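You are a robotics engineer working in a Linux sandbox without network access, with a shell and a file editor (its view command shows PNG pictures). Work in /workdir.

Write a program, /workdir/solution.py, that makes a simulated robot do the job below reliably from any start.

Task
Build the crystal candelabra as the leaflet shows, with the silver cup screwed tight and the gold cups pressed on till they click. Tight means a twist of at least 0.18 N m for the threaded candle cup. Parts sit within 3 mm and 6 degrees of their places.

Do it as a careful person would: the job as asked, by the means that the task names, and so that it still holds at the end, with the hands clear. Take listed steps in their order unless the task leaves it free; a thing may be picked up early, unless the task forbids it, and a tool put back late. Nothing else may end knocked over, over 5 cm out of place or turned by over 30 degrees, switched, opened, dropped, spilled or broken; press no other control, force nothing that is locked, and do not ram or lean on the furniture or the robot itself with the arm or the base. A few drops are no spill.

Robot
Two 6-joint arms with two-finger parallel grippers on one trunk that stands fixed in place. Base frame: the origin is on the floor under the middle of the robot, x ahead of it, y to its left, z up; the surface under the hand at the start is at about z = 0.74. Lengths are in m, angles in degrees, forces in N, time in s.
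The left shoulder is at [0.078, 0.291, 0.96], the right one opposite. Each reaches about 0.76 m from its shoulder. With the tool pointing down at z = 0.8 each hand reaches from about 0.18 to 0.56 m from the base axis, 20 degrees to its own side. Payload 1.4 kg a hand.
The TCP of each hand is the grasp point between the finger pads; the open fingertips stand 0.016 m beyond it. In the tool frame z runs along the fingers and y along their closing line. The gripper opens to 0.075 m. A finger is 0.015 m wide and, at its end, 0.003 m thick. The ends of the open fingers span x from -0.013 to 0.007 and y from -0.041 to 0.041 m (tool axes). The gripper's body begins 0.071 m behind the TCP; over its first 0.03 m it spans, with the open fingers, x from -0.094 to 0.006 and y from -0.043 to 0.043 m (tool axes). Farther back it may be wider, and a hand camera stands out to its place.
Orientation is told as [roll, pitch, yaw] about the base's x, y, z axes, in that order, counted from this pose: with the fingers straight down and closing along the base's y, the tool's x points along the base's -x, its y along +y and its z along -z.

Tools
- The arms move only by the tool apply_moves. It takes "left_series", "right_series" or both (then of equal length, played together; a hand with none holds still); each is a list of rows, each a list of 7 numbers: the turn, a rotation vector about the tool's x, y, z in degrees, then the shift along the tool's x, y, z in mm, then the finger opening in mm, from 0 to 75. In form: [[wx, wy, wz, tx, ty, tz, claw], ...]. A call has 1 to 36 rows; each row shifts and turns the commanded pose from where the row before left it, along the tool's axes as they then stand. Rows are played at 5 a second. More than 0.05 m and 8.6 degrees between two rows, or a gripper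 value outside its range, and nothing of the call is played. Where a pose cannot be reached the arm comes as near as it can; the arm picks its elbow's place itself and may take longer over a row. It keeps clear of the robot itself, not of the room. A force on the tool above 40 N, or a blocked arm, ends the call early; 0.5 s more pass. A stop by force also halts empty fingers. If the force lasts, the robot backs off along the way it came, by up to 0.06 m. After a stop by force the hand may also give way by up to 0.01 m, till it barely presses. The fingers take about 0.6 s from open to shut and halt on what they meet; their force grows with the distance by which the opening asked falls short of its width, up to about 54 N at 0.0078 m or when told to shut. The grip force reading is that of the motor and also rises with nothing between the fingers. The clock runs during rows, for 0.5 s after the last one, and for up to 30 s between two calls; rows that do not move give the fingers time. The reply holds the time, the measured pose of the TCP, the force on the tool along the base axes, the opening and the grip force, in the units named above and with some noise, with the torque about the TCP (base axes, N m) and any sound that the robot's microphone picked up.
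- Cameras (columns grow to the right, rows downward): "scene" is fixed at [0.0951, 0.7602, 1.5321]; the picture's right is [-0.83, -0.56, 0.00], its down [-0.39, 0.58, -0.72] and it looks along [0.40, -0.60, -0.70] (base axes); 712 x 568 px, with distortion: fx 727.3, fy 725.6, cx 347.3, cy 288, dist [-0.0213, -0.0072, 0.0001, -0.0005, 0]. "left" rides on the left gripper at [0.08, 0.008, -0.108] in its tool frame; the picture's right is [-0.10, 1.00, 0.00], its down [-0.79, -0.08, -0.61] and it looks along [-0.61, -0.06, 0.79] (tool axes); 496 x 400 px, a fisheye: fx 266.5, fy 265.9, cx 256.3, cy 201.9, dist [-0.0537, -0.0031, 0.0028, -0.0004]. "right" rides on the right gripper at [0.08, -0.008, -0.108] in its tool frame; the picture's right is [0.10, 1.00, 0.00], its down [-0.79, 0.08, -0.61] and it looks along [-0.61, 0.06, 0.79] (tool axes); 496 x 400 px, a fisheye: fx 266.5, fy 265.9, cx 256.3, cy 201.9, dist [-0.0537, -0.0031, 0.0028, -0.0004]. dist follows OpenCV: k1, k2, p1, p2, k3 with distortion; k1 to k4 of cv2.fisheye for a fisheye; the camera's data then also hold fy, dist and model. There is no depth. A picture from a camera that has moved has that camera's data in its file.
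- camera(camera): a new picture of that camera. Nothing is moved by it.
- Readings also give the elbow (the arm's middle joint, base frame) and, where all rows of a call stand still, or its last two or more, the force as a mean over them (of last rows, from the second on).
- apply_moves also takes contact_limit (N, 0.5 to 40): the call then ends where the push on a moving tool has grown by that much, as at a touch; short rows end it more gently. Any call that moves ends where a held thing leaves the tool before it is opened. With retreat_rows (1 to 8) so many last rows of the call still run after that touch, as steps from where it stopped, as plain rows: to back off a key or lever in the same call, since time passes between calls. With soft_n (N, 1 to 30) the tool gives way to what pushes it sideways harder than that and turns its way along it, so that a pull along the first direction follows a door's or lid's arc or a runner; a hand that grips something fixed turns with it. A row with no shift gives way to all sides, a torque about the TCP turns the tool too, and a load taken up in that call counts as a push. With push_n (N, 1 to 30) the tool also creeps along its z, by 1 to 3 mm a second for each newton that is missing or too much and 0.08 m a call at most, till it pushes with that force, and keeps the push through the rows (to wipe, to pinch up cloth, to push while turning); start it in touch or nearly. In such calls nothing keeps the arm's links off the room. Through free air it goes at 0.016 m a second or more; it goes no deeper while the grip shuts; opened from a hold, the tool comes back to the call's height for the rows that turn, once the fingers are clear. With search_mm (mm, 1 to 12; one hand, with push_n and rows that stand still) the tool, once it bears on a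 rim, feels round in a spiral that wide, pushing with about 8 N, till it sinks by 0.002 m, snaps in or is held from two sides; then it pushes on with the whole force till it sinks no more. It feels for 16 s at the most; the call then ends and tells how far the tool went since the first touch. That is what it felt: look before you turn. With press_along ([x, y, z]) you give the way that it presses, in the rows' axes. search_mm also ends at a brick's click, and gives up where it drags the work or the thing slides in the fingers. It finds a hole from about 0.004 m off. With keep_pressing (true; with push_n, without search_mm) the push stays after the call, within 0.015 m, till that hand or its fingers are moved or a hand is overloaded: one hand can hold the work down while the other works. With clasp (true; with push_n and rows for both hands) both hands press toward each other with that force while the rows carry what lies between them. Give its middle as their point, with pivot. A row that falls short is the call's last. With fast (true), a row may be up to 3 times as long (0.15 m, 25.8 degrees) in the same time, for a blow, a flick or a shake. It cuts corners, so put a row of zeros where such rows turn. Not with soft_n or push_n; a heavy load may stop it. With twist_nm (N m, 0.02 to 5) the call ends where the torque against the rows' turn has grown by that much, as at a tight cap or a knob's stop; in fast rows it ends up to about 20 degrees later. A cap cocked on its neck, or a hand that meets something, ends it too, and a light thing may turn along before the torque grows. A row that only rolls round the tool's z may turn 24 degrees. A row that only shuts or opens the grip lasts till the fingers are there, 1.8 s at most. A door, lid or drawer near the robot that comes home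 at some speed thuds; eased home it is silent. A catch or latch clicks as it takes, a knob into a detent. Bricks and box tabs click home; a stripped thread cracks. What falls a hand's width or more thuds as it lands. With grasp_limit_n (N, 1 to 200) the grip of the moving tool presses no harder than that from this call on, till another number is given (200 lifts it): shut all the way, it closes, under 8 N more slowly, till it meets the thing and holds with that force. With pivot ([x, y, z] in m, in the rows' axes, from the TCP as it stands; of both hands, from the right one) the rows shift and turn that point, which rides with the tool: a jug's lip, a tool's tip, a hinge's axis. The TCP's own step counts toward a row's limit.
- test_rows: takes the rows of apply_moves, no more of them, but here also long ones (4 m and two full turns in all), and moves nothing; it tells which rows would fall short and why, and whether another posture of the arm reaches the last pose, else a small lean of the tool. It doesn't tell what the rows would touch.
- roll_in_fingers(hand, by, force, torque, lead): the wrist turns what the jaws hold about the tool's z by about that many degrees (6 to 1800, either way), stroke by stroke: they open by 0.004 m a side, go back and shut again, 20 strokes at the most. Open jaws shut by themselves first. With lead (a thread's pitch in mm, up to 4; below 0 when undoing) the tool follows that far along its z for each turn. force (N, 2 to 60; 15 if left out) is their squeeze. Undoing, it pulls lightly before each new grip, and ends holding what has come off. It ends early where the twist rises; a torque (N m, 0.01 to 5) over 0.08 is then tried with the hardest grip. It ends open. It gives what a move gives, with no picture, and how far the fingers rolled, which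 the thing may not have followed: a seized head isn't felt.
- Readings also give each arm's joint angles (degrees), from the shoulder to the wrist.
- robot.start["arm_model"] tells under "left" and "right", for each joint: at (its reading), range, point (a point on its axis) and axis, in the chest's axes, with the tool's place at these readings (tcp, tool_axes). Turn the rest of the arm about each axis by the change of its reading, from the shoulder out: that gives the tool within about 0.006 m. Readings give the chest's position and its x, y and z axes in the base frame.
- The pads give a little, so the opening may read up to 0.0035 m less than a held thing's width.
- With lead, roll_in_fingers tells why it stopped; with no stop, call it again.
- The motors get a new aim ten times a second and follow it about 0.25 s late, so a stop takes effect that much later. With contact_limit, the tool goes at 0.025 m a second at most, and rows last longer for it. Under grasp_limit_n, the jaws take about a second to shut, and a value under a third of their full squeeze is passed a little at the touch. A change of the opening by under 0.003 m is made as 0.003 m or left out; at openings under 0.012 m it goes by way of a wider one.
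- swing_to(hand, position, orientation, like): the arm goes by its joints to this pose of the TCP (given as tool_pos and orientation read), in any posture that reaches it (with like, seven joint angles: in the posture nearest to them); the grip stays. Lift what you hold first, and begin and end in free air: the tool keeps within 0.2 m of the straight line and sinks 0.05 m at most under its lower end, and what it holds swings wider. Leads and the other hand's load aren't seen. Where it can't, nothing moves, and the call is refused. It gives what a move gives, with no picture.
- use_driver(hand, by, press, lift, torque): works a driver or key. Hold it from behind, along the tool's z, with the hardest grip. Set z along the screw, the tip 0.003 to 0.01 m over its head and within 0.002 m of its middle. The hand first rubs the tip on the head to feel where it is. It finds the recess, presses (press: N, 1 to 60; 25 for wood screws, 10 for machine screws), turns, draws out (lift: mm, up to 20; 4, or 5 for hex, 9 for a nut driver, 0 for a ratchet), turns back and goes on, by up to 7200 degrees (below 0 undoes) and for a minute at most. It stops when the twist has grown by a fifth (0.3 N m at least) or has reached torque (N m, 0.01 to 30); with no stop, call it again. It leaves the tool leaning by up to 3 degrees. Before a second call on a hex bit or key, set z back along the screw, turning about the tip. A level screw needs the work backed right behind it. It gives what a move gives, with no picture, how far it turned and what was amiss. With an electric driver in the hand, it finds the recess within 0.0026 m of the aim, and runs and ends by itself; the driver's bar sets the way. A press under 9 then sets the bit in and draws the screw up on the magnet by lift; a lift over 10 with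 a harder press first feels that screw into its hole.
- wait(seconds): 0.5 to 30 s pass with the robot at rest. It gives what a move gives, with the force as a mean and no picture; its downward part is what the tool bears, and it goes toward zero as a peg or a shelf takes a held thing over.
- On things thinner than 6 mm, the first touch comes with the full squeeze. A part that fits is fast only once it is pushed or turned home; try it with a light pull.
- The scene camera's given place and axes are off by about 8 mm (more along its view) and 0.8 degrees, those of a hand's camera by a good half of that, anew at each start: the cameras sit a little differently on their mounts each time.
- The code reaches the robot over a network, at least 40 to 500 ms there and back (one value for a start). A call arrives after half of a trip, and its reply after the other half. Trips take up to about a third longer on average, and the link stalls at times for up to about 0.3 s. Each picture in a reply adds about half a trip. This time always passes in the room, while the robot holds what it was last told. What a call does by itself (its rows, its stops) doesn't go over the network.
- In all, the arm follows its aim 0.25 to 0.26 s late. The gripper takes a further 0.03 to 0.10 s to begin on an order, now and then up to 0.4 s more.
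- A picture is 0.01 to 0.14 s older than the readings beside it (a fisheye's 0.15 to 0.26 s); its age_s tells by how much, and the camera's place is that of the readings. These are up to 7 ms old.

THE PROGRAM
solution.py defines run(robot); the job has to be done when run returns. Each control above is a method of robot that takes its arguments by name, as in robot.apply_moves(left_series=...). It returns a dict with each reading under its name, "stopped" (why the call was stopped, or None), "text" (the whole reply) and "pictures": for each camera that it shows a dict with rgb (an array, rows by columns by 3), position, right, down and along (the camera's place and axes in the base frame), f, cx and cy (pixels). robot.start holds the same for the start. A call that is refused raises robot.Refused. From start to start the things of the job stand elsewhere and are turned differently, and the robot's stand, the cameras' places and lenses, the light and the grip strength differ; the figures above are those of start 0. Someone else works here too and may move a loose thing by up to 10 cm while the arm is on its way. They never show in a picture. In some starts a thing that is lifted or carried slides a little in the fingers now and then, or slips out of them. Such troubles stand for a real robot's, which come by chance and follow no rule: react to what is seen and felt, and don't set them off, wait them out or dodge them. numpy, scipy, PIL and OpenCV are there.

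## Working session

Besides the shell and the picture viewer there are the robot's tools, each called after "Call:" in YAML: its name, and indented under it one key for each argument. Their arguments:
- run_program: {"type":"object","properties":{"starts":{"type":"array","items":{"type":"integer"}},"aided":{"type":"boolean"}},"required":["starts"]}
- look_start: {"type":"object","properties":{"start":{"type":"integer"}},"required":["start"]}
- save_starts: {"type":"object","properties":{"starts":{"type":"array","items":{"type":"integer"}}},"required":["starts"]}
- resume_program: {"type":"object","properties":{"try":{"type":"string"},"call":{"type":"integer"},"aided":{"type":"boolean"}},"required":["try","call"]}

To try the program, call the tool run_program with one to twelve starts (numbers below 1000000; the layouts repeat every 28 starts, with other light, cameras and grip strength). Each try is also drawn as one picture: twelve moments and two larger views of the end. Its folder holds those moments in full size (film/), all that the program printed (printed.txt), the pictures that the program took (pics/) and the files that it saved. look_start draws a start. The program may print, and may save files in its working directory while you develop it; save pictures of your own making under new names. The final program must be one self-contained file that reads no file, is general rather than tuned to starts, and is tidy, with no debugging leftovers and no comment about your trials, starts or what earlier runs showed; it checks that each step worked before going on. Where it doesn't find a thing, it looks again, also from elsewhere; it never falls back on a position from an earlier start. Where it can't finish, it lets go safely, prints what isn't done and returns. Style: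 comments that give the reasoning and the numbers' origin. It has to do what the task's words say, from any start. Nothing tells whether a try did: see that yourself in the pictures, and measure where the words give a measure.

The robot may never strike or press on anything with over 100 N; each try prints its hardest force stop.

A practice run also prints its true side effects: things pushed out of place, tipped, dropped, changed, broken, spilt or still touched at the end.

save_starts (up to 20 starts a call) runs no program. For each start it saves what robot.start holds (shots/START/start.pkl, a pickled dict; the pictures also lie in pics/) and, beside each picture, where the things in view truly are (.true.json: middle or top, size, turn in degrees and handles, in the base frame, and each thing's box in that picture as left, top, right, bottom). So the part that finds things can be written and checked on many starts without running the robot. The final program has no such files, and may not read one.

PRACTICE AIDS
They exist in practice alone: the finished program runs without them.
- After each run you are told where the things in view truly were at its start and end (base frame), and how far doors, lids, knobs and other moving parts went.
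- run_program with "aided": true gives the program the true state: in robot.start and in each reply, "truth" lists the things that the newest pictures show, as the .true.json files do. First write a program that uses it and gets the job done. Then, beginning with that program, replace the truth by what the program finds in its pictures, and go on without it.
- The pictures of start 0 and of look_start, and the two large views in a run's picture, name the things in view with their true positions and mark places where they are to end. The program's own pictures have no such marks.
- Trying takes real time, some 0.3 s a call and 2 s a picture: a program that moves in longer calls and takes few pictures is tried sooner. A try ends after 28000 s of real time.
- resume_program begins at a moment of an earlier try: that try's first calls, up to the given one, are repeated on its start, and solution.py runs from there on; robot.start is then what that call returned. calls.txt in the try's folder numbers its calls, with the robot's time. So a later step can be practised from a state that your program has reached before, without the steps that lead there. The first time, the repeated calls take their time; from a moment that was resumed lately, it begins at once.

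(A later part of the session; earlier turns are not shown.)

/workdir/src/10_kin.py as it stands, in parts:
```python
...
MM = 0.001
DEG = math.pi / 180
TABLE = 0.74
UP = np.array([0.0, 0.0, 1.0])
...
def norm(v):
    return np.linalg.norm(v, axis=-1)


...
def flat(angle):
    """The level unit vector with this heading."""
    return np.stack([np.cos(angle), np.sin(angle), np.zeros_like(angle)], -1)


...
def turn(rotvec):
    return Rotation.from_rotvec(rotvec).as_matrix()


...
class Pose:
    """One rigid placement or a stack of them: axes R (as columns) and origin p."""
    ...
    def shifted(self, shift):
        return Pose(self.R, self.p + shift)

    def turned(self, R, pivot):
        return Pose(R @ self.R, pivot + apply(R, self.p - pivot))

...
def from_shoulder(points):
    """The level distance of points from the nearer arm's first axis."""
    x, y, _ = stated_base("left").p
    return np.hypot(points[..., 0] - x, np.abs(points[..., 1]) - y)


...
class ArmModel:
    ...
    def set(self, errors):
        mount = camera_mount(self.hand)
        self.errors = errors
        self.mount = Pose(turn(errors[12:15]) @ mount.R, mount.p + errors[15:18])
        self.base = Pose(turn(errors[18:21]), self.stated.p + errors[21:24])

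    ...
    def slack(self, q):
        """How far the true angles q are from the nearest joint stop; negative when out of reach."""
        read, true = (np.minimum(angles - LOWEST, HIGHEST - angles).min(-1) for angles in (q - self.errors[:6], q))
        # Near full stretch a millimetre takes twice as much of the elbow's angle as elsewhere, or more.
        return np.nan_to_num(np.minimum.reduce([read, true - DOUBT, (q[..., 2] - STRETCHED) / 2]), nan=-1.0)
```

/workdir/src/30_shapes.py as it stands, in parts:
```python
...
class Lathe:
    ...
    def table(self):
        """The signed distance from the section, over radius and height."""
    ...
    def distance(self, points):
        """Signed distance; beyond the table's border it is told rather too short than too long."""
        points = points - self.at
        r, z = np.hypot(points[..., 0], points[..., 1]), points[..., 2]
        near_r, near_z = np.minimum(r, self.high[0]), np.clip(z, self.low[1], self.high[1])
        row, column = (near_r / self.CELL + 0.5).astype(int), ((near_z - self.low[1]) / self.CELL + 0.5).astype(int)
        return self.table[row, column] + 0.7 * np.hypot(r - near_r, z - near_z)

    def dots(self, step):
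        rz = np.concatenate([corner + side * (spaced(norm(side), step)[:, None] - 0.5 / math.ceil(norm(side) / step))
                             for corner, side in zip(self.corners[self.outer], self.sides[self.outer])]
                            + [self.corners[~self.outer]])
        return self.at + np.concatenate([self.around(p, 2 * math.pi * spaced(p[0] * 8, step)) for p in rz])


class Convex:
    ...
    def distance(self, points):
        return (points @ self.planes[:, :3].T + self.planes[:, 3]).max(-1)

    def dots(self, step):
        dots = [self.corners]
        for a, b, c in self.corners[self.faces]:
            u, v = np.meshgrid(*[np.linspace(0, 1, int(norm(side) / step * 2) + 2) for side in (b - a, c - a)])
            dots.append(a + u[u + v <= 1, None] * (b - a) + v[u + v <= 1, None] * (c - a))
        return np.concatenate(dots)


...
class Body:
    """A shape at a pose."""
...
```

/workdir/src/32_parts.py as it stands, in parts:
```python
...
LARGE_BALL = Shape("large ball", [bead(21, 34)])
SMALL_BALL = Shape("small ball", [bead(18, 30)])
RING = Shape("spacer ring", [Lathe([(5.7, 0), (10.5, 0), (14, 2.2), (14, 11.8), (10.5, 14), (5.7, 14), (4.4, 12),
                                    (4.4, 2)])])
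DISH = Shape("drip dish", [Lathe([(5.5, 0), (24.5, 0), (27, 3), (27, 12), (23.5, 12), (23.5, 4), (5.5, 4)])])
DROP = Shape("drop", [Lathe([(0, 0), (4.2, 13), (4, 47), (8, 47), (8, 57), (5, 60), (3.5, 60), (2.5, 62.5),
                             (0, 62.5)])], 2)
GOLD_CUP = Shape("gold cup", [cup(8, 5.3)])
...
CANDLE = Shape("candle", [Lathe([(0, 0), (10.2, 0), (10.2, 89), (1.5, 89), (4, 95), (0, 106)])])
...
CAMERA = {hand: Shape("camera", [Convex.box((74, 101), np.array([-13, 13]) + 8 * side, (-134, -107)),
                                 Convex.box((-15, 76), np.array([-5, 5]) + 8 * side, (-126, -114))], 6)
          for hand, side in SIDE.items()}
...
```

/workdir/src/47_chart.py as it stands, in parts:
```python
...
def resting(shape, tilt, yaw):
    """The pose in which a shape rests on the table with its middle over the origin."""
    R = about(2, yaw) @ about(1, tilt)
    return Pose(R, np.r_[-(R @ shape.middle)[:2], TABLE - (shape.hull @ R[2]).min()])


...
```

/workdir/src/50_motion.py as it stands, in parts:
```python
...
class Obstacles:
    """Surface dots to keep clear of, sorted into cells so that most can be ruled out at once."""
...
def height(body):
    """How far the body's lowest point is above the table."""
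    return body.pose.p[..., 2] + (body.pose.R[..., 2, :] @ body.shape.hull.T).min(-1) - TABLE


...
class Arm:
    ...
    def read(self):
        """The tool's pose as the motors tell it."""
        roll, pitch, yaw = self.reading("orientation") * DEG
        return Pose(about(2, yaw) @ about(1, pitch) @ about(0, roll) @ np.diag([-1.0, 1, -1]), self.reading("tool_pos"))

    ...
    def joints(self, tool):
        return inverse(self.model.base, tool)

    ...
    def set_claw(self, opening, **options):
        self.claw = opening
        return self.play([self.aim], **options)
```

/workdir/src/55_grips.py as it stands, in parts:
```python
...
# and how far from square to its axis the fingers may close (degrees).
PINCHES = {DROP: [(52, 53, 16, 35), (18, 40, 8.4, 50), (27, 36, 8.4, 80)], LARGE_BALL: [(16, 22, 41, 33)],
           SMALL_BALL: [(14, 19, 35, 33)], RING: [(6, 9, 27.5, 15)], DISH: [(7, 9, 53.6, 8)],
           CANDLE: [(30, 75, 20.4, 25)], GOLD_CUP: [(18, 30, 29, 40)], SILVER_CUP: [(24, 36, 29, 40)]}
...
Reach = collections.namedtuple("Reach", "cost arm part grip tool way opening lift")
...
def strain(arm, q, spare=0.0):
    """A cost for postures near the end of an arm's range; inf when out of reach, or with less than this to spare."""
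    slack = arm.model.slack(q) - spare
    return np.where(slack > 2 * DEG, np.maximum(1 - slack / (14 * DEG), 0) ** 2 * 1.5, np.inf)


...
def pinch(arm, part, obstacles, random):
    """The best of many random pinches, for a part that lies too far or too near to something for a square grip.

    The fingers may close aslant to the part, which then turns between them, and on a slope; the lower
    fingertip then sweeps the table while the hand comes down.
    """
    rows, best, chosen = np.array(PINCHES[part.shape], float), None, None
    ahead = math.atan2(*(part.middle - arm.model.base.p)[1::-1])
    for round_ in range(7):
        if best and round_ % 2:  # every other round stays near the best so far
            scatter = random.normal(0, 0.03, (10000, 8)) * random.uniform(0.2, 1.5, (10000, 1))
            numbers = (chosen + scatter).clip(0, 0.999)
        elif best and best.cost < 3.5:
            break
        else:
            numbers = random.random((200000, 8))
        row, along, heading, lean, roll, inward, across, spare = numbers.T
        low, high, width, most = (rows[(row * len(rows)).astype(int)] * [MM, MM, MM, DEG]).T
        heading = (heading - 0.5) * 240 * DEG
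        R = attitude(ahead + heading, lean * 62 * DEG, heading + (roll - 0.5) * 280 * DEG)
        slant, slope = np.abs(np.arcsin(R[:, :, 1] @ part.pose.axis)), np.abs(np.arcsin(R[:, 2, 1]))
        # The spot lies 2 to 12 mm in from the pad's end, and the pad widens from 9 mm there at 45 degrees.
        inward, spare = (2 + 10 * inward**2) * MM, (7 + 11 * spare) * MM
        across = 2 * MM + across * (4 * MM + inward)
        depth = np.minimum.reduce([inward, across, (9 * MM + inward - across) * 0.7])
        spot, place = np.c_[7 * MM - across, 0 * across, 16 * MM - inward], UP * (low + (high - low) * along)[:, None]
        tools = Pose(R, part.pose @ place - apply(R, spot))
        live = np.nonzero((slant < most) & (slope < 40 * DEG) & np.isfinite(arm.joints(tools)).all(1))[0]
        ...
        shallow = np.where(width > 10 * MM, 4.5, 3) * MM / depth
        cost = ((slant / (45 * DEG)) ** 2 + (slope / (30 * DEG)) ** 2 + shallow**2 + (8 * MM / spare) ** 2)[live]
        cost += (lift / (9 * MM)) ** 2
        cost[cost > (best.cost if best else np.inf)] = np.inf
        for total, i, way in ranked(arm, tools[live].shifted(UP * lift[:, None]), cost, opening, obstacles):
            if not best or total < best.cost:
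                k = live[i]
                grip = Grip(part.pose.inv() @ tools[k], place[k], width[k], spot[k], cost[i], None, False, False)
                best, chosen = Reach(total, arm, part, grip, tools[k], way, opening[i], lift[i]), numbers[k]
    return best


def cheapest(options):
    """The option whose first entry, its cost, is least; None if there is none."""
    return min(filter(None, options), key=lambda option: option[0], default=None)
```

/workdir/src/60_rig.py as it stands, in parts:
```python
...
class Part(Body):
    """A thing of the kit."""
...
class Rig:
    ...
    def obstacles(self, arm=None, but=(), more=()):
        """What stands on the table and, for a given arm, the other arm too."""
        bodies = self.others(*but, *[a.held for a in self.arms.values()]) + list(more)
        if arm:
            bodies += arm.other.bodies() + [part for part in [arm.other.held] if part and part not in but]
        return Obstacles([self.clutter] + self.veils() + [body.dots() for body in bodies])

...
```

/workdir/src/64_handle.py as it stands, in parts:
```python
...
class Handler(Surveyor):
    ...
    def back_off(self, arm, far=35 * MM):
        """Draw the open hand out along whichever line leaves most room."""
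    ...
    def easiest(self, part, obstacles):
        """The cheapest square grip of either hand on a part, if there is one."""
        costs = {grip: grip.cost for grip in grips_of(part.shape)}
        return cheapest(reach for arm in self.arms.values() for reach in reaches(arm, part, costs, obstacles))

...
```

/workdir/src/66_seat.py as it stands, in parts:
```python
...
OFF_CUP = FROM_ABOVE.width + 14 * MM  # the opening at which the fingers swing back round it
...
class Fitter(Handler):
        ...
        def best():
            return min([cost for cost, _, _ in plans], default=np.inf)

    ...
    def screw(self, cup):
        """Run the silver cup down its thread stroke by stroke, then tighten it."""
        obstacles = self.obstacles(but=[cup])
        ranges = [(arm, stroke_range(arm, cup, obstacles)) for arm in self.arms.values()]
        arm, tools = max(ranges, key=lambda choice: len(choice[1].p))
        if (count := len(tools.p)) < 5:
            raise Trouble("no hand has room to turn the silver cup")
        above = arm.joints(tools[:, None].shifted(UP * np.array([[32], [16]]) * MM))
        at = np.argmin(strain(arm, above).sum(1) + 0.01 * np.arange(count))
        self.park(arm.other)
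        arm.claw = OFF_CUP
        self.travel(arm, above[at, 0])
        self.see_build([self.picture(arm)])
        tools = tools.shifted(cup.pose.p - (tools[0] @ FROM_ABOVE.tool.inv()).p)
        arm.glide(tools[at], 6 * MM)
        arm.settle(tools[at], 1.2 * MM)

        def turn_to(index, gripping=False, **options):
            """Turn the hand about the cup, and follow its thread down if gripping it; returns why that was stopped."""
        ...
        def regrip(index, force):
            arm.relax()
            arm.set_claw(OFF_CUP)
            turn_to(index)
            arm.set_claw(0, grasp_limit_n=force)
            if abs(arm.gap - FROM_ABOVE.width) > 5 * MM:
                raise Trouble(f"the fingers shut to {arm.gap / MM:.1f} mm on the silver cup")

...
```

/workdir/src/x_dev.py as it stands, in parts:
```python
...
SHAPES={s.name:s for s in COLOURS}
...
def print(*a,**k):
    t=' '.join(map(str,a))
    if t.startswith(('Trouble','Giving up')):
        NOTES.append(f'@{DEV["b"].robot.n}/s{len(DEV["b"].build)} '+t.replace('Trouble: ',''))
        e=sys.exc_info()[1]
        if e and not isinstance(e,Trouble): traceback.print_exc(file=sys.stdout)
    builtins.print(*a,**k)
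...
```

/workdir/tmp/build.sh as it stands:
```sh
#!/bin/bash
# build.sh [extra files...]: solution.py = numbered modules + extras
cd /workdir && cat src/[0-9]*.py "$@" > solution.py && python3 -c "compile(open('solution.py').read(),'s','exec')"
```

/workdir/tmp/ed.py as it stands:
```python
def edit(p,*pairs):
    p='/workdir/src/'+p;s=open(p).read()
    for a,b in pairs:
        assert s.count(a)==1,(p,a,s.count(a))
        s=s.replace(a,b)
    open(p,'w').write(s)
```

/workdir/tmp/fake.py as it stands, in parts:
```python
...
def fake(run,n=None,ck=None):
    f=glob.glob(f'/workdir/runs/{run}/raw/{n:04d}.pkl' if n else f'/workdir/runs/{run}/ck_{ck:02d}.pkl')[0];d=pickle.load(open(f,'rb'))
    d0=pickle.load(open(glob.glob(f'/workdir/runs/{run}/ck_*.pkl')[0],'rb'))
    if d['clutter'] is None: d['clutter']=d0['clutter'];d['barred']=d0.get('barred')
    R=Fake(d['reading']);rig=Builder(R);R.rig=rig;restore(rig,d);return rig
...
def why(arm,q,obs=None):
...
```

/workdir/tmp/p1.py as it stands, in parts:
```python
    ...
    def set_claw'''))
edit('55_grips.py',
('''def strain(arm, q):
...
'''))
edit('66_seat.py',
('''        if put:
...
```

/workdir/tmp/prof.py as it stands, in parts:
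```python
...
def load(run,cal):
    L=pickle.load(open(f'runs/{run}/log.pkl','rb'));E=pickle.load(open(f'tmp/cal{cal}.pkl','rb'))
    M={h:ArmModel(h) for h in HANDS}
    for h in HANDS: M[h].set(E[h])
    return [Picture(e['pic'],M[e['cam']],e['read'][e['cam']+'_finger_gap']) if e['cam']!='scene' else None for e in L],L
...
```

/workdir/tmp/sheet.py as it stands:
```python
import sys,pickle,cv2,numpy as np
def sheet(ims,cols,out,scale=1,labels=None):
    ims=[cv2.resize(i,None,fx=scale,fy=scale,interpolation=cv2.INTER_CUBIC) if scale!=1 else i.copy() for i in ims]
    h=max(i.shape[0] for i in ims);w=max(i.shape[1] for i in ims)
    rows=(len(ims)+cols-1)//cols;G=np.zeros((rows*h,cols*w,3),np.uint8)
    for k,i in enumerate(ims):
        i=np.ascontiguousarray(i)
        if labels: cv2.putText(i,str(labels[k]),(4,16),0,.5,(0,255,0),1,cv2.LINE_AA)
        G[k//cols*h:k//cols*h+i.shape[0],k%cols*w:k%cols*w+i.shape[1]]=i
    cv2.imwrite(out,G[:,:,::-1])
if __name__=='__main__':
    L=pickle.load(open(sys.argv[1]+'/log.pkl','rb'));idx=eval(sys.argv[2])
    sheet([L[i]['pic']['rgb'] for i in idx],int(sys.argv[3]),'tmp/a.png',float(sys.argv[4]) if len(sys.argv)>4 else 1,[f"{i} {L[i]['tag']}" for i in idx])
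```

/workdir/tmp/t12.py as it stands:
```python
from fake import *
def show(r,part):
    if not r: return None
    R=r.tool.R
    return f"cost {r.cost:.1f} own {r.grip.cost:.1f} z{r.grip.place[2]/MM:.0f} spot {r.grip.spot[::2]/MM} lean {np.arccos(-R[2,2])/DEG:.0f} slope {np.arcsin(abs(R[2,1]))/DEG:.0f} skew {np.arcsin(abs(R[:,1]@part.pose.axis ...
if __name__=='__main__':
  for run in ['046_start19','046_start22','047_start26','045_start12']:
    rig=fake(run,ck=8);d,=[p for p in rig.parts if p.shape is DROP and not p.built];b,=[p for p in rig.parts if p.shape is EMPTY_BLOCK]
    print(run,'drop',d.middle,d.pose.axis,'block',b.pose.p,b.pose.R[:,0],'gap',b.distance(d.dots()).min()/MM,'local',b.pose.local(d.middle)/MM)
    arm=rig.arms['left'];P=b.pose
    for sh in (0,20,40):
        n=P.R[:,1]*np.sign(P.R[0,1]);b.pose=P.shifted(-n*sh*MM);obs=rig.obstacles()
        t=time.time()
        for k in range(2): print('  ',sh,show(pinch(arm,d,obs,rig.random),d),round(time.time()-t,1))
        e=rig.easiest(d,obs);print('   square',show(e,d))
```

View /workdir/tmp/a.png

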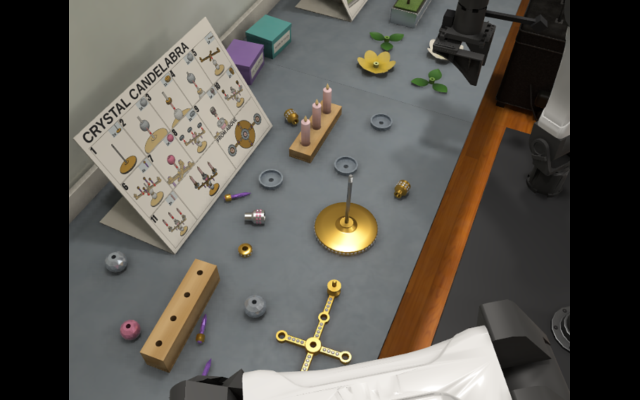

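```bash
cd /workdir/tmp; export OMP_NUM_THREADS=1 OPENBLAS_NUM_THREADS=1; cat lay.py | head -20; cat > m3.py <<'E'
from lib import *
rows=[]
for f in sorted(glob.glob('/workdir/runs/0[45]*/ck_00.pkl')+glob.glob('/workdir/runs/03[89]*/ck_00.pkl')):
    d=pickle.load(open(f,'rb'));s=int(f.split('start')[1].split('/')[0])%28
    for n,p,v in d['parts']:
        if p is None: continue
        m=Pose(*p)@SHAPES[n].middle;rows.append((round(float(from_shoulder(m)),2),s,n,tuple(m[:2].round(2).tolist())))
print(sorted({r[1] for r in rows}))
for r in sorted(set(rows))[::-1][:40]: print(r)
E
python3 m3.py
```

```text
import json,pickle,numpy as np,collections
def things(s):
    T={}
    for c in ['scene','left','right']:
        for t in json.load(open(f'shots/{s}/pics/000_{c}.true.json'))['things']:
            T[(t['name'],tuple(t['centre']))]=t
    return list(T.values())
if __name__=='__main__':
  by=collections.defaultdict(list)
  for s in range(28):
    T=things(s)
    d=pickle.load(open(f'shots/{s}/start.pkl','rb'))
    g=lambda n:[t for t in T if t['name']==n]
    print(s,len(T),'foot',[(t['centre'],t['yaw']) for t in g('candelabra foot')],'arm',[(t['centre'][:2],t['yaw']) for t in g('cross arm')],'cam',np.round(d['pictures']['scene']['position'],2),round(d['pictures']['scene']['f']),d['pictures']['scene']['rgb'].shape[:2],round(d['pictures']['left']['f']),d['pictures']['left']['rgb'].shape[:2],d['pictures']['left']['model'],d['chest position'])
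    for t in T: by[t['name']].append(t['centre']+[t['tilt']]+t['size'])
  for n,v in by.items():
    v=np.array(v);print(n,len(v),v.min(0),v.max(0))
[0, 1, 2, 3, 4, 5, 6, 7, 8, 9, 10, 11, 12, 13, 14, 15, 16, 17, 18, 19, 20, 21, 22, 23, 24, 25, 26, 27]
(0.73, 9, 'large ball', (0.78, 0.16))
(0.7, 0, 'drop', (0.74, 0.45))
(0.69, 22, 'large ball', (0.75, 0.32))
(0.68, 25, 'drop', (0.74, 0.23))
(0.68, 2, 'silver cup', (0.74, -0.33))
(0.67, 15, 'small ball', (0.73, 0.38))
(0.67, 12, 'drop', (0.72, 0.41))
(0.66, 2, 'drop', (0.69, 0.48))
(0.66, 1, 'drop', (0.7, 0.47))
(0.65, 27, 'large ball', (0.7, 0.42))
(0.65, 21, 'drop', (0.71, 0.34))
(0.65, 7, 'large ball', (0.71, 0.34))
(0.65, 7, 'large ball', (0.7, 0.35))
(0.65, 2, 'drop', (0.69, 0.48))
(0.64, 26, 'drop', (0.69, 0.4))
(0.64, 17, 'small ball', (0.66, 0.07))
(0.64, 15, 'drop', (0.7, 0.28))
(0.63, 24, 'drop', (0.65, 0.1))
(0.63, 22, 'drop', (0.68, 0.2))
(0.63, 2, 'small ball', (0.61, -0.0))
(0.62, 27, 'spacer ring', (0.64, 0.53))
(0.62, 23, 'drop', (0.68, 0.27))
(0.62, 13, 'small ball', (0.68, 0.31))
(0.62, 9, 'drop', (0.65, -0.1))
(0.62, 4, 'large ball', (0.66, 0.45))
(0.62, 3, 'small ball', (0.66, 0.45))
(0.62, 1, 'drop', (0.64, 0.07))
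(0.61, 23, 'drop', (0.67, 0.33))
(0.61, 16, 'large ball', (0.63, 0.08))
(0.61, 16, 'drop', (0.63, -0.06))
(0.61, 12, 'drop', (0.66, 0.4))
(0.61, 9, 'small ball', (0.67, 0.27))
(0.61, 1, 'candle', (0.64, -0.11))
(0.6, 23, 'drop', (0.65, 0.39))
(0.6, 22, 'drop', (0.66, 0.3))
(0.6, 20, 'drop', (0.59, -0.03))
(0.6, 17, 'gold cup', (0.63, -0.12))
(0.6, 15, 'large ball', (0.62, 0.08))
(0.6, 12, 'gold cup', (0.63, -0.11))
(0.6, 11, 'spacer ring', (0.62, 0.52))
```

```bash
cd /workdir/tmp; export OMP_NUM_THREADS=1 OPENBLAS_NUM_THREADS=1; cat > m4.py <<'E'
from fake import *
from t12 import show
rig=fake('050_start37',ck=3);arm=rig.arms['left'];obs=Obstacles([])
for shape,tilt,yaws in [(LARGE_BALL,0,[0]),(SMALL_BALL,0,[0]),(RING,0,[0]),(DISH,0,[0]),(DROP,84.5,[0,90]),(GOLD_CUP,90,[0,90,180]),(CANDLE,90,[0,90])][int(sys.argv[1])::2]:
  for yaw in yaws:
    out=[]
    for far in (0.64,0.68,0.70,0.72,0.73,0.74,0.76):
        p=Part(shape,resting(shape,tilt*DEG,yaw*DEG).shifted([0.06+far,0.3,0]))
        r=[pinch(arm,p,obs,rig.random) for _ in range(2)]
        out.append(f'{far}:'+'/'.join(f'{x.cost:.1f}' if x else '-' for x in r))
        if not any(r): break
    print(shape.name,yaw,*out,flush=True)
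E
python3 m4.py 0 & python3 m4.py 1; wait
```

```text
small ball 0 0.64:0.5/0.5 0.68:0.8/0.7 0.7:1.7/1.8 0.72:3.2/3.3 0.73:4.5/4.3 0.74:-/-
large ball 0 0.64:0.5/0.5 0.68:0.7/0.7 0.7:1.5/1.6 0.72:2.8/3.0 0.73:4.6/4.0 0.74:-/-
drip dish 0 0.64:1.1/1.1 0.68:2.0/1.7 0.7:3.5/3.4 0.72:-/-
spacer ring 0 0.64:1.1/1.1 0.68:2.0/1.7 0.7:3.3/3.3 0.72:-/-
drop 0 0.64:0.8/0.7 0.68:1.4/1.2 0.7:3.0/2.9 0.72:4.7/6.1 0.73:-/-
gold cup 0 0.64:0.6/0.6 0.68:1.1/1.1 0.7:2.1/2.3 0.72:4.0/3.7 0.73:5.8/4.4 0.74:-/-
drop 90 0.64:2.3/2.5 0.68:3.4/3.3 0.7:4.0/4.1 0.72:5.9/5.8 0.73:6.3/7.6 0.74:-/-
gold cup 90 0.64:1.7/1.8 0.68:2.6/2.7 0.7:3.5/3.3 0.72:4.6/4.7 0.73:5.1/5.7 0.74:9.4/7.8 0.76:-/-
gold cup 180 0.64:0.5/0.6 0.68:0.6/0.6 0.7:1.1/1.2 0.72:2.5/2.5 0.73:3.5/3.2 0.74:4.2/4.3 0.76:-/-
candle 0 0.64:0.7/0.9 0.68:0.7/0.8 0.7:1.6/1.4 0.72:2.7/3.3 0.73:3.4/3.9 0.74:6.4/6.6 0.76:-/-
candle 90 0.64:2.8/2.9 0.68:4.2/4.6 0.7:6.4/6.3 0.72:-/-
```

```bash
cd /workdir/tmp; export OMP_NUM_THREADS=1 OPENBLAS_NUM_THREADS=1; cp ../src/55_grips.py /tmp/55_old.py; python3 - <<'E'
from ed import edit
edit('55_grips.py',
('''    for round_ in range(7):
        if best and round_ % 2:  # every other round stays near the best so far
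            scatter = random.normal(0, 0.03, (10000, 8)) * random.uniform(0.2, 1.5, (10000, 1))
            numbers = (chosen + scatter).clip(0, 0.999)
        elif best and best.cost < 3.5:
            break
''','''    for round_ in range(18):
        if round_ % 3 and chosen is not None:  # two rounds in three stay near the best so far
            scatter = random.normal(0, 0.03, (10000, 8)) * random.uniform(0.2, 1.5, (10000, 1))
            numbers = (chosen + scatter).clip(0, 0.999)
        elif best and (best.cost < 3.5 or round_ > 9):
            break
'''),
('lean * 62 * DEG','lean * 68 * DEG'),
('''                best, chosen = Reach(total, arm, part, grip, tools[k], way, opening[i], lift[i]), numbers[k]
''','''                best, chosen = Reach(total, arm, part, grip, tools[k], way, opening[i], lift[i]), numbers[k]
        if not best and len(live):
            # Far out, the hand has to lean to reach the part, but not so much that its camera meets the table.
            camera = height(Body(CAMERA[arm.hand], tools[live]))
            chosen = numbers[live[np.argmax(np.minimum(camera / MM, arm.model.slack(arm.joints(tools[live])) / DEG))]]
'''),
('LARGE_BALL: [(16, 22, 41, 33)]','LARGE_BALL: [(16, 22, 41, 40)]'),('SMALL_BALL: [(14, 19, 35, 33)]','SMALL_BALL: [(14, 19, 35, 40)]'))
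E
cat > m2.py <<'E'
from fake import *
from t12 import show
rig=fake('050_start37',ck=3);b,=[p for p in rig.parts if p.shape is LARGE_BALL and not p.built];arm=rig.arms['left']
print(b.middle*1000,norm((b.middle-arm.model.base.p)[:2]),arm.model.base.p*1000)
for name,obs in (('all',rig.obstacles()),('none',Obstacles([]))):
  for k in range(3):
    t=time.time();r=pinch(arm,b,obs,rig.random);print(name,show(r,b),round(time.time()-t,1))
    if r: arm.claw=r.opening;print('    ',why(arm,arm.joints(r.tool)))
E
python3 m2.py
```

```text
[779.6  161.54 757.  ] 0.733344984484477 [ 59.25 299.01 957.89]
all cost 5.4 own 3.5 z19 spot [ 2.5  11.57] lean 62 slope 34 skew 34 open 59 lift 5.6 5.8
     ([(-4.4, 'finger', 'table'), (1.9, 'camera', 'small ball'), (4.5, 'camera', 'table')], 'slack', 3.2)
all cost 5.1 own 3.2 z21 spot [ 2.24 11.23] lean 62 slope 34 skew 34 open 59 lift 3.6 12.2
     ([(-2.4, 'finger', 'table'), (2.6, 'camera', 'small ball'), (6.2, 'finger', 'large ball')], 'slack', 3.7)
all cost 5.1 own 3.0 z22 spot [ 1.71 11.01] lean 62 slope 34 skew 34 open 59 lift 3.4 10.8
     ([(-2.2, 'finger', 'table'), (2.5, 'camera', 'small ball'), (5.8, 'finger', 'large ball')], 'slack', 3.7)
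none cost 3.9 own 3.0 z22 spot [0.72 9.88] lean 62 slope 35 skew 35 open 53 lift 3.3 1.1
     ([(-11.7, 'camera', 'small ball'), (-2.1, 'finger', 'table'), (-0.8, 'finger', 'clutter')], 'slack', 5.0)
none cost 3.8 own 2.8 z21 spot [0.91 9.91] lean 62 slope 33 skew 33 open 57 lift 4.5 1.1
     ([(-11.0, 'camera', 'small ball'), (-3.3, 'finger', 'table'), (-1.2, 'finger', 'clutter')], 'slack', 4.4)
none cost 3.7 own 2.8 z22 spot [0.94 9.91] lean 62 slope 34 skew 34 open 58 lift 4.3 1.2
     ([(-12.6, 'camera', 'small ball'), (-3.1, 'finger', 'table'), (-1.0, 'finger', 'clutter')], 'slack', 5.4)
```

```bash
cd /workdir/tmp; export OMP_NUM_THREADS=1 OPENBLAS_NUM_THREADS=1; python3 - <<'E'
from ed import edit
edit('66_seat.py',
('''    at = np.argmin(strain(arm, above).sum(1) + 0.01 * np.arange(count))
'''.replace('    at','        at'),'''        at = entry = int(np.argmin(strain(arm, above).sum(1) + 0.01 * np.arange(count)))  # where it can come and go
'''),
('''                        arm.set_claw(OFF_CUP)
                        return self.back_off(arm)
''','''                        arm.set_claw(OFF_CUP)
                        turn_to(entry)
                        return self.back_off(arm)
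'''))
E
cat > m5.py <<'E'
from fake import *
from t12 import show
for run,ck in [('046_start19',8),('046_start22',8),('047_start26',8),('045_start12',8),('048_start28',8),('048_start29',8),('050_start30',8),('047_start25',8)]:
    rig=fake(run,ck=ck);d,=[p for p in rig.parts if p.shape is DROP and not p.built]
    arm=rig.arms['left'];obs=rig.obstacles();print(run,d.middle)
    for k in range(2): t=time.time();print('  ',show(pinch(arm,d,obs,rig.random),d),round(time.time()-t,1),flush=True)
E
(python3 m4.py 0; python3 m4.py 1) > /tmp/m4.txt & python3 m5.py; wait; cat /tmp/m4.txt
```

```text
046_start19 [0.53 0.16 0.75]
   cost 6.5 own 5.3 z34 spot [ 4.36 13.36] lean 33 slope 29 skew 52 open 45 lift 9.8 45.5
   cost 6.4 own 5.6 z35 spot [ 4.09 13.1 ] lean 30 slope 26 skew 57 open 60 lift 12.1 57.9
046_start22 [0.66 0.3  0.75]
   cost 3.9 own 3.7 z34 spot [ 3.05 12.05] lean 33 slope 6 skew 73 open 75 lift 4.3 7.9
   cost 3.8 own 3.7 z35 spot [ 3.   11.99] lean 34 slope 7 skew 72 open 75 lift 4.6 7.7
047_start26 [0.61 0.32 0.75]
   cost 3.3 own 3.1 z32 spot [ 2.35 11.69] lean 17 slope 1 skew 70 open 75 lift 1.0 9.4
   cost 3.3 own 3.1 z31 spot [ 2.53 11.74] lean 19 slope 3 skew 68 open 75 lift 2.4 4.4
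045_start12 [0.72 0.41 0.75]
   cost 3.4 own 2.3 z37 spot [-0.52 12.55] lean 34 slope 27 skew 14 open 29 lift 5.6 13.4
   cost 3.3 own 2.5 z29 spot [ 4.22 13.24] lean 50 slope 17 skew 26 open 28 lift 3.7 1.9
048_start28 [0.74 0.45 0.75]
   cost 1.9 own 1.5 z52 spot [ 2.01 10.99] lean 50 slope 4 skew 28 open 43 lift 1.6 0.3
   cost 2.1 own 1.7 z52 spot [ 2.77 11.8 ] lean 51 slope 8 skew 21 open 40 lift 1.8 0.3
048_start29 [0.62 0.47 0.75]
   cost 1.3 own 1.0 z28 spot [ 3.16 12.23] lean 39 slope 2 skew 11 open 27 lift 1.0 2.0
   cost 1.4 own 0.9 z29 spot [-0.39 11.67] lean 20 slope 10 skew 2 open 27 lift 2.3 0.5
050_start30 [0.69 0.48 0.75]
   cost 3.0 own 2.9 z33 spot [ 3.06 11.95] lean 50 slope 4 skew 62 open 72 lift 3.0 0.9
   cost 2.9 own 2.8 z33 spot [ 3.01 12.15] lean 50 slope 4 skew 60 open 73 lift 3.0 0.3
047_start25 [0.56 0.32 0.75]
   cost 1.8 own 1.5 z53 spot [1.   9.99] lean 10 slope 7 skew 35 open 50 lift 2.7 6.2
   cost 2.1 own 1.7 z52 spot [ 1.56 10.44] lean 11 slope 5 skew 35 open 44 lift 1.4 7.4
large ball 0 0.64:0.5/0.5 0.68:0.7/0.7 0.7:1.5/1.5 0.72:2.6/2.9 0.73:3.6/3.5 0.74:4.5/4.5 0.76:-/-
spacer ring 0 0.64:0.9/1.1 0.68:1.3/1.3 0.7:3.6/3.5 0.72:-/-
drop 0 0.64:0.7/0.8 0.68:1.0/1.5 0.7:2.4/2.3 0.72:4.9/5.8 0.73:6.1/6.2 0.74:-/-
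drop 90 0.64:2.1/2.2 0.68:3.4/3.7 0.7:3.8/3.9 0.72:5.8/5.7 0.73:6.5/6.0 0.74:7.9/7.7 0.76:-/-
candle 0 0.64:0.7/0.7 0.68:0.9/0.7 0.7:0.9/1.0 0.72:2.2/2.3 0.73:3.7/3.4 0.74:4.3/4.1 0.76:9.3/9.6
candle 90 0.64:2.8/2.7 0.68:4.4/4.4 0.7:5.8/6.2 0.72:-/-
small ball 0 0.64:0.5/0.5 0.68:0.7/0.7 0.7:1.6/1.5 0.72:2.9/2.9 0.73:3.7/3.8 0.74:4.9/5.0 0.76:-/-
drip dish 0 0.64:0.9/1.0 0.68:1.2/1.3 0.7:3.6/3.5 0.72:-/-
gold cup 0 0.64:0.5/0.5 0.68:1.0/0.8 0.7:2.2/2.0 0.72:3.4/3.5 0.73:4.9/4.3 0.74:6.3/5.8 0.76:-/-
gold cup 90 0.64:1.8/1.7 0.68:2.6/2.6 0.7:3.3/3.3 0.72:4.5/4.3 0.73:5.0/5.3 0.74:6.4/6.3 0.76:-/-
gold cup 180 0.64:0.5/0.5 0.68:0.6/0.7 0.7:1.2/1.4 0.72:2.6/2.6 0.73:3.2/3.1 0.74:4.7/4.3 0.76:8.0/8.1
```

```bash
cd /workdir; python3 - <<'E'
import glob,re
for f in sorted(glob.glob('runs/0[345]*/printed.txt')):
    if int(f[5:8])<36: continue
    L=open(f).read().split('\n')
    for i,l in enumerate(L):
        if l.startswith('Trouble') and 'slipped' in l:
            prev=[x for x in L[:i] if re.match(r'\s*\[\d+\]',x) and 'stops so far' not in x]
            closed=[x for x in prev if 'closed' in x][-1]
            nxt=[x for x in L[i:] if 'regain' in x][:1]
            print(f[5:16],l[13:],'|',closed[:22],'|',prev[-1][:110].strip(),'|',nxt and nxt[0][:75])
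E
```

```text
038_start1/ silver cup slipped out of the right hand. | [526] closed True 27.3 | [529] apply_moves: stopped in row 6 (right hand): the held thing left the tool; the commanded pose is now t | [538] regain silver cup [ 0.57 -0.15  0.75] [-0.95  0.32  0.  ] 0.17
038_start4/ small ball slipped out of the left hand. | [414] closed True 35.0 | [417] apply_moves: stopped in row 12 (left hand): the held thing left the tool; the commanded pose is now t | [427] regain small ball [0.5  0.32 0.76] [0. 0. 1.] 0.68
039_start6/ drop slipped out of the left hand. | [314] closed True 7.1  | [316] apply_moves: heard: thud | stopped in row 15 (left hand): the held thing left the tool; the commanded | [326] regain drop [0.48 0.63 0.75] [-0.73 -0.68  0.1 ] 0.34
041_start16 drip dish slipped out of the right hand. | [564] closed True 51.6 | [565] apply_moves: stopped in row 5 (right hand): the held thing left the tool; the commanded pose is now t | [580] regain drip dish [0.39 0.03 0.75] [0. 0. 1.] 0.58
041_start16 silver cup slipped out of the right hand. | [621] closed True 26.9 | [625] apply_moves: stopped in row 9 (right hand): the held thing left the tool; the commanded pose is now t | [638] regain silver cup [ 0.43 -0.09  0.76] [ 0.  0. -1.] 0.45
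047_start23 gold cup slipped out of the right hand. | [873] closed True 28.1 | [877] apply_moves: stopped in row 5 (right hand): the held thing left the tool; the commanded pose is now t | [891] regain gold cup [ 0.62 -0.15  0.75] [-0.16 -0.99  0.  ] 0.5
050_start31 silver cup slipped out of the right hand. | [657] closed True 28.3 | [661] apply_moves: stopped in row 4 (right hand): the held thing left the tool; the commanded pose is now t | [676] regain silver cup [ 0.38 -0.33  0.75] [-0.58  0.77  0.28] 0.3
050_start32 foot slipped out of the right hand. | [225] closed True 7.6  | [226] apply_moves: stopped in row 9 (right hand): the held thing left the tool; the commanded pose is now t | [241] regain foot [ 0.36 -0.28  0.82] [0. 0. 1.] 0.53
050_start32 drip dish slipped out of the left hand. | [688] closed True 52.9 | [692] apply_moves: heard: thud | stopped in row 9 (left hand): the held thing left the tool; the commanded | [707] regain drip dish [0.54 0.18 0.75] [0. 0. 1.] 0.63
```

```bash
cd /workdir; python3 - <<'E'
import glob,re
for f in sorted(glob.glob('runs/0[345]*/printed.txt')):
    if int(f[5:8])<36: continue
    L=open(f).read().split('\n')
    for i,l in enumerate(L):
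        if l.startswith('Trouble') and 'slipped' in l:
            take=[x for x in L[:i] if 'TAKE' in x][-1]
            look=[x for x in L[i:] if 'LOOKNEAR' in x][0]
            nxt=[x for x in L[i:] if 'regain' in x][:1]
            print(f[5:16],take[:48],'|',look[6:40],'|',nxt[0][12:48])
E
sed -n 686,694p runs/050_start32/calls.txt | cut -c1-300
```

```text
038_start1/ [520] TAKE silver cup at [ 0.45 -0.13] right cos | LOOKNEAR [ 0.51 -0.13  0.9 ] ['sil |  silver cup [ 0.57 -0.15  0.75] [-0.
038_start4/ [407] TAKE small ball at [0.34 0.51] left cost 0 | LOOKNEAR [0.42 0.2  0.97] ['small  |  small ball [0.5  0.32 0.76] [0. 0. 
039_start6/ [299] TAKE drop at [0.54 0.35] left cost 3.2 pit | LOOKNEAR [0.39 0.53 0.8 ] ['drop'] |  drop [0.48 0.63 0.75] [-0.73 -0.68 
041_start16 [555] TAKE drip dish at [0.38 0.03] right cost 1 | LOOKNEAR [0.42 0.02 0.91] ['drip d |  drip dish [0.39 0.03 0.75] [0. 0. 1
041_start16 [610] TAKE silver cup at [ 0.5  -0.18] right cos | LOOKNEAR [ 0.42 -0.18  0.84] ['sil |  silver cup [ 0.43 -0.09  0.76] [ 0.
047_start23 [860] TAKE gold cup at [ 0.6 -0.2] right cost 3. | LOOKNEAR [ 0.62 -0.28  0.9 ] ['gol |  gold cup [ 0.62 -0.15  0.75] [-0.16
050_start31 [648] TAKE silver cup at [ 0.38 -0.4 ] right cos | LOOKNEAR [ 0.34 -0.31  0.82] ['sil |  silver cup [ 0.38 -0.33  0.75] [-0.
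050_start32 [215] TAKE foot at [ 0.36 -0.28] right cost 0.0  | LOOKNEAR [ 0.39 -0.27  0.87] ['foo |  foot [ 0.36 -0.28  0.82] [0. 0. 1.]
050_start32 [679] TAKE drip dish at [0.46 0.2 ] left cost 0. | LOOKNEAR [0.45 0.14 0.95] ['drip d |  drip dish [0.54 0.18 0.75] [0. 0. 1
686 1057.4 s apply_moves
687 1058.6 s apply_moves
688 1060.3 s apply_moves
689 1061.9 s apply_moves
690 1063.0 s wait
691 1063.2 s camera
692 1067.0 s apply_moves
693 1068.6 s wait
694 1069.4 s apply_moves
```

```bash
cd /workdir/tmp; export OMP_NUM_THREADS=1 OPENBLAS_NUM_THREADS=1; cat > m6.py <<'E'
from fake import *
rng=np.random.default_rng(int(sys.argv[1]))
def on_foot(shape,tilt,yaw,xy,foot):
    r=norm(xy);P=resting(shape,tilt*DEG,yaw).shifted(np.r_[foot.pose.p[:2]+xy,0])
    if r<66:
        out=np.r_[xy/r,0];P=P.turned(turn(np.cross(UP,out)*9*DEG),P@shape.middle)
        P=P.shifted(UP*40*MM)
        while foot.distance(Body(shape,P).dots()).min()>0.3*MM and height(Body(shape,P))>0.3*MM: P=P.shifted(-UP*0.5*MM)
    return P
cases=[(DISH,0,11),(GOLD_CUP,90,14),(DROP,84.5,7),(SMALL_BALL,0,9),(CANDLE,90,17)]
run=['050_start33','050_start35'][int(sys.argv[1])]
for shape,tilt,ck in cases:
    rig=fake(run,ck=ck);foot=rig.build[0]
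    for r in (48,95):
        out=[]
        for az in range(0,360,45):
            xy=flat(az*DEG)[:2]*r*MM
            for _ in range(30):
                yaw=rng.uniform(0,2*np.pi)
                P=on_foot(shape,tilt,yaw,xy,foot) if r<66 else resting(shape,tilt*DEG,yaw).shifted(np.r_[foot.pose.p[:2]+xy,0])
                if foot.distance(Body(shape,P).dots()).min()>-0.5*MM and P.p[2]<TABLE+40*MM: break
            p=Part(shape,P);rig.parts.append(p);obs=rig.obstacles()
            e=rig.easiest(p,obs);tag='s'
            if not e:
                near=min(rig.arms.values(),key=lambda a:norm(a.model.base.p-p.middle));e=pinch(near,p,obs,rig.random);tag='p'
                if not e: e=pinch(near.other,p,obs,rig.random);tag='o'
            out.append(f'{az}:{tag}{e.cost:.1f}' if e else f'{az}:--');rig.parts.remove(p)
        print(run,shape.name,r,*out,flush=True)
E
timeout 560 python3 m6.py 0 > /tmp/a0.txt & timeout 560 python3 m6.py 1 > /tmp/a1.txt; wait; cat /tmp/a0.txt /tmp/a1.txt
```

```text
050_start33 drip dish 48 0:s1.7 45:s1.7 90:s2.3 135:s2.0 180:s2.1 225:s6.3 270:p7.7 315:s6.5
050_start33 drip dish 95 0:s1.2 45:s0.7 90:s2.4 135:s0.9 180:p9.8 225:s1.8 270:p2.3 315:s6.8
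```

```bash
cd /workdir; tmp/build.sh src/x_dev.py; cd tmp; export OMP_NUM_THREADS=1 OPENBLAS_NUM_THREADS=1; sed -i 's/^cases=.*/cases=[(GOLD_CUP,90,14),(DROP,84.5,7),(SMALL_BALL,0,9),(CANDLE,90,17)]/' m6.py; nohup nice python3 m6.py 0 > /tmp/a0.txt 2>&1 &
```

```text
(no output)
```

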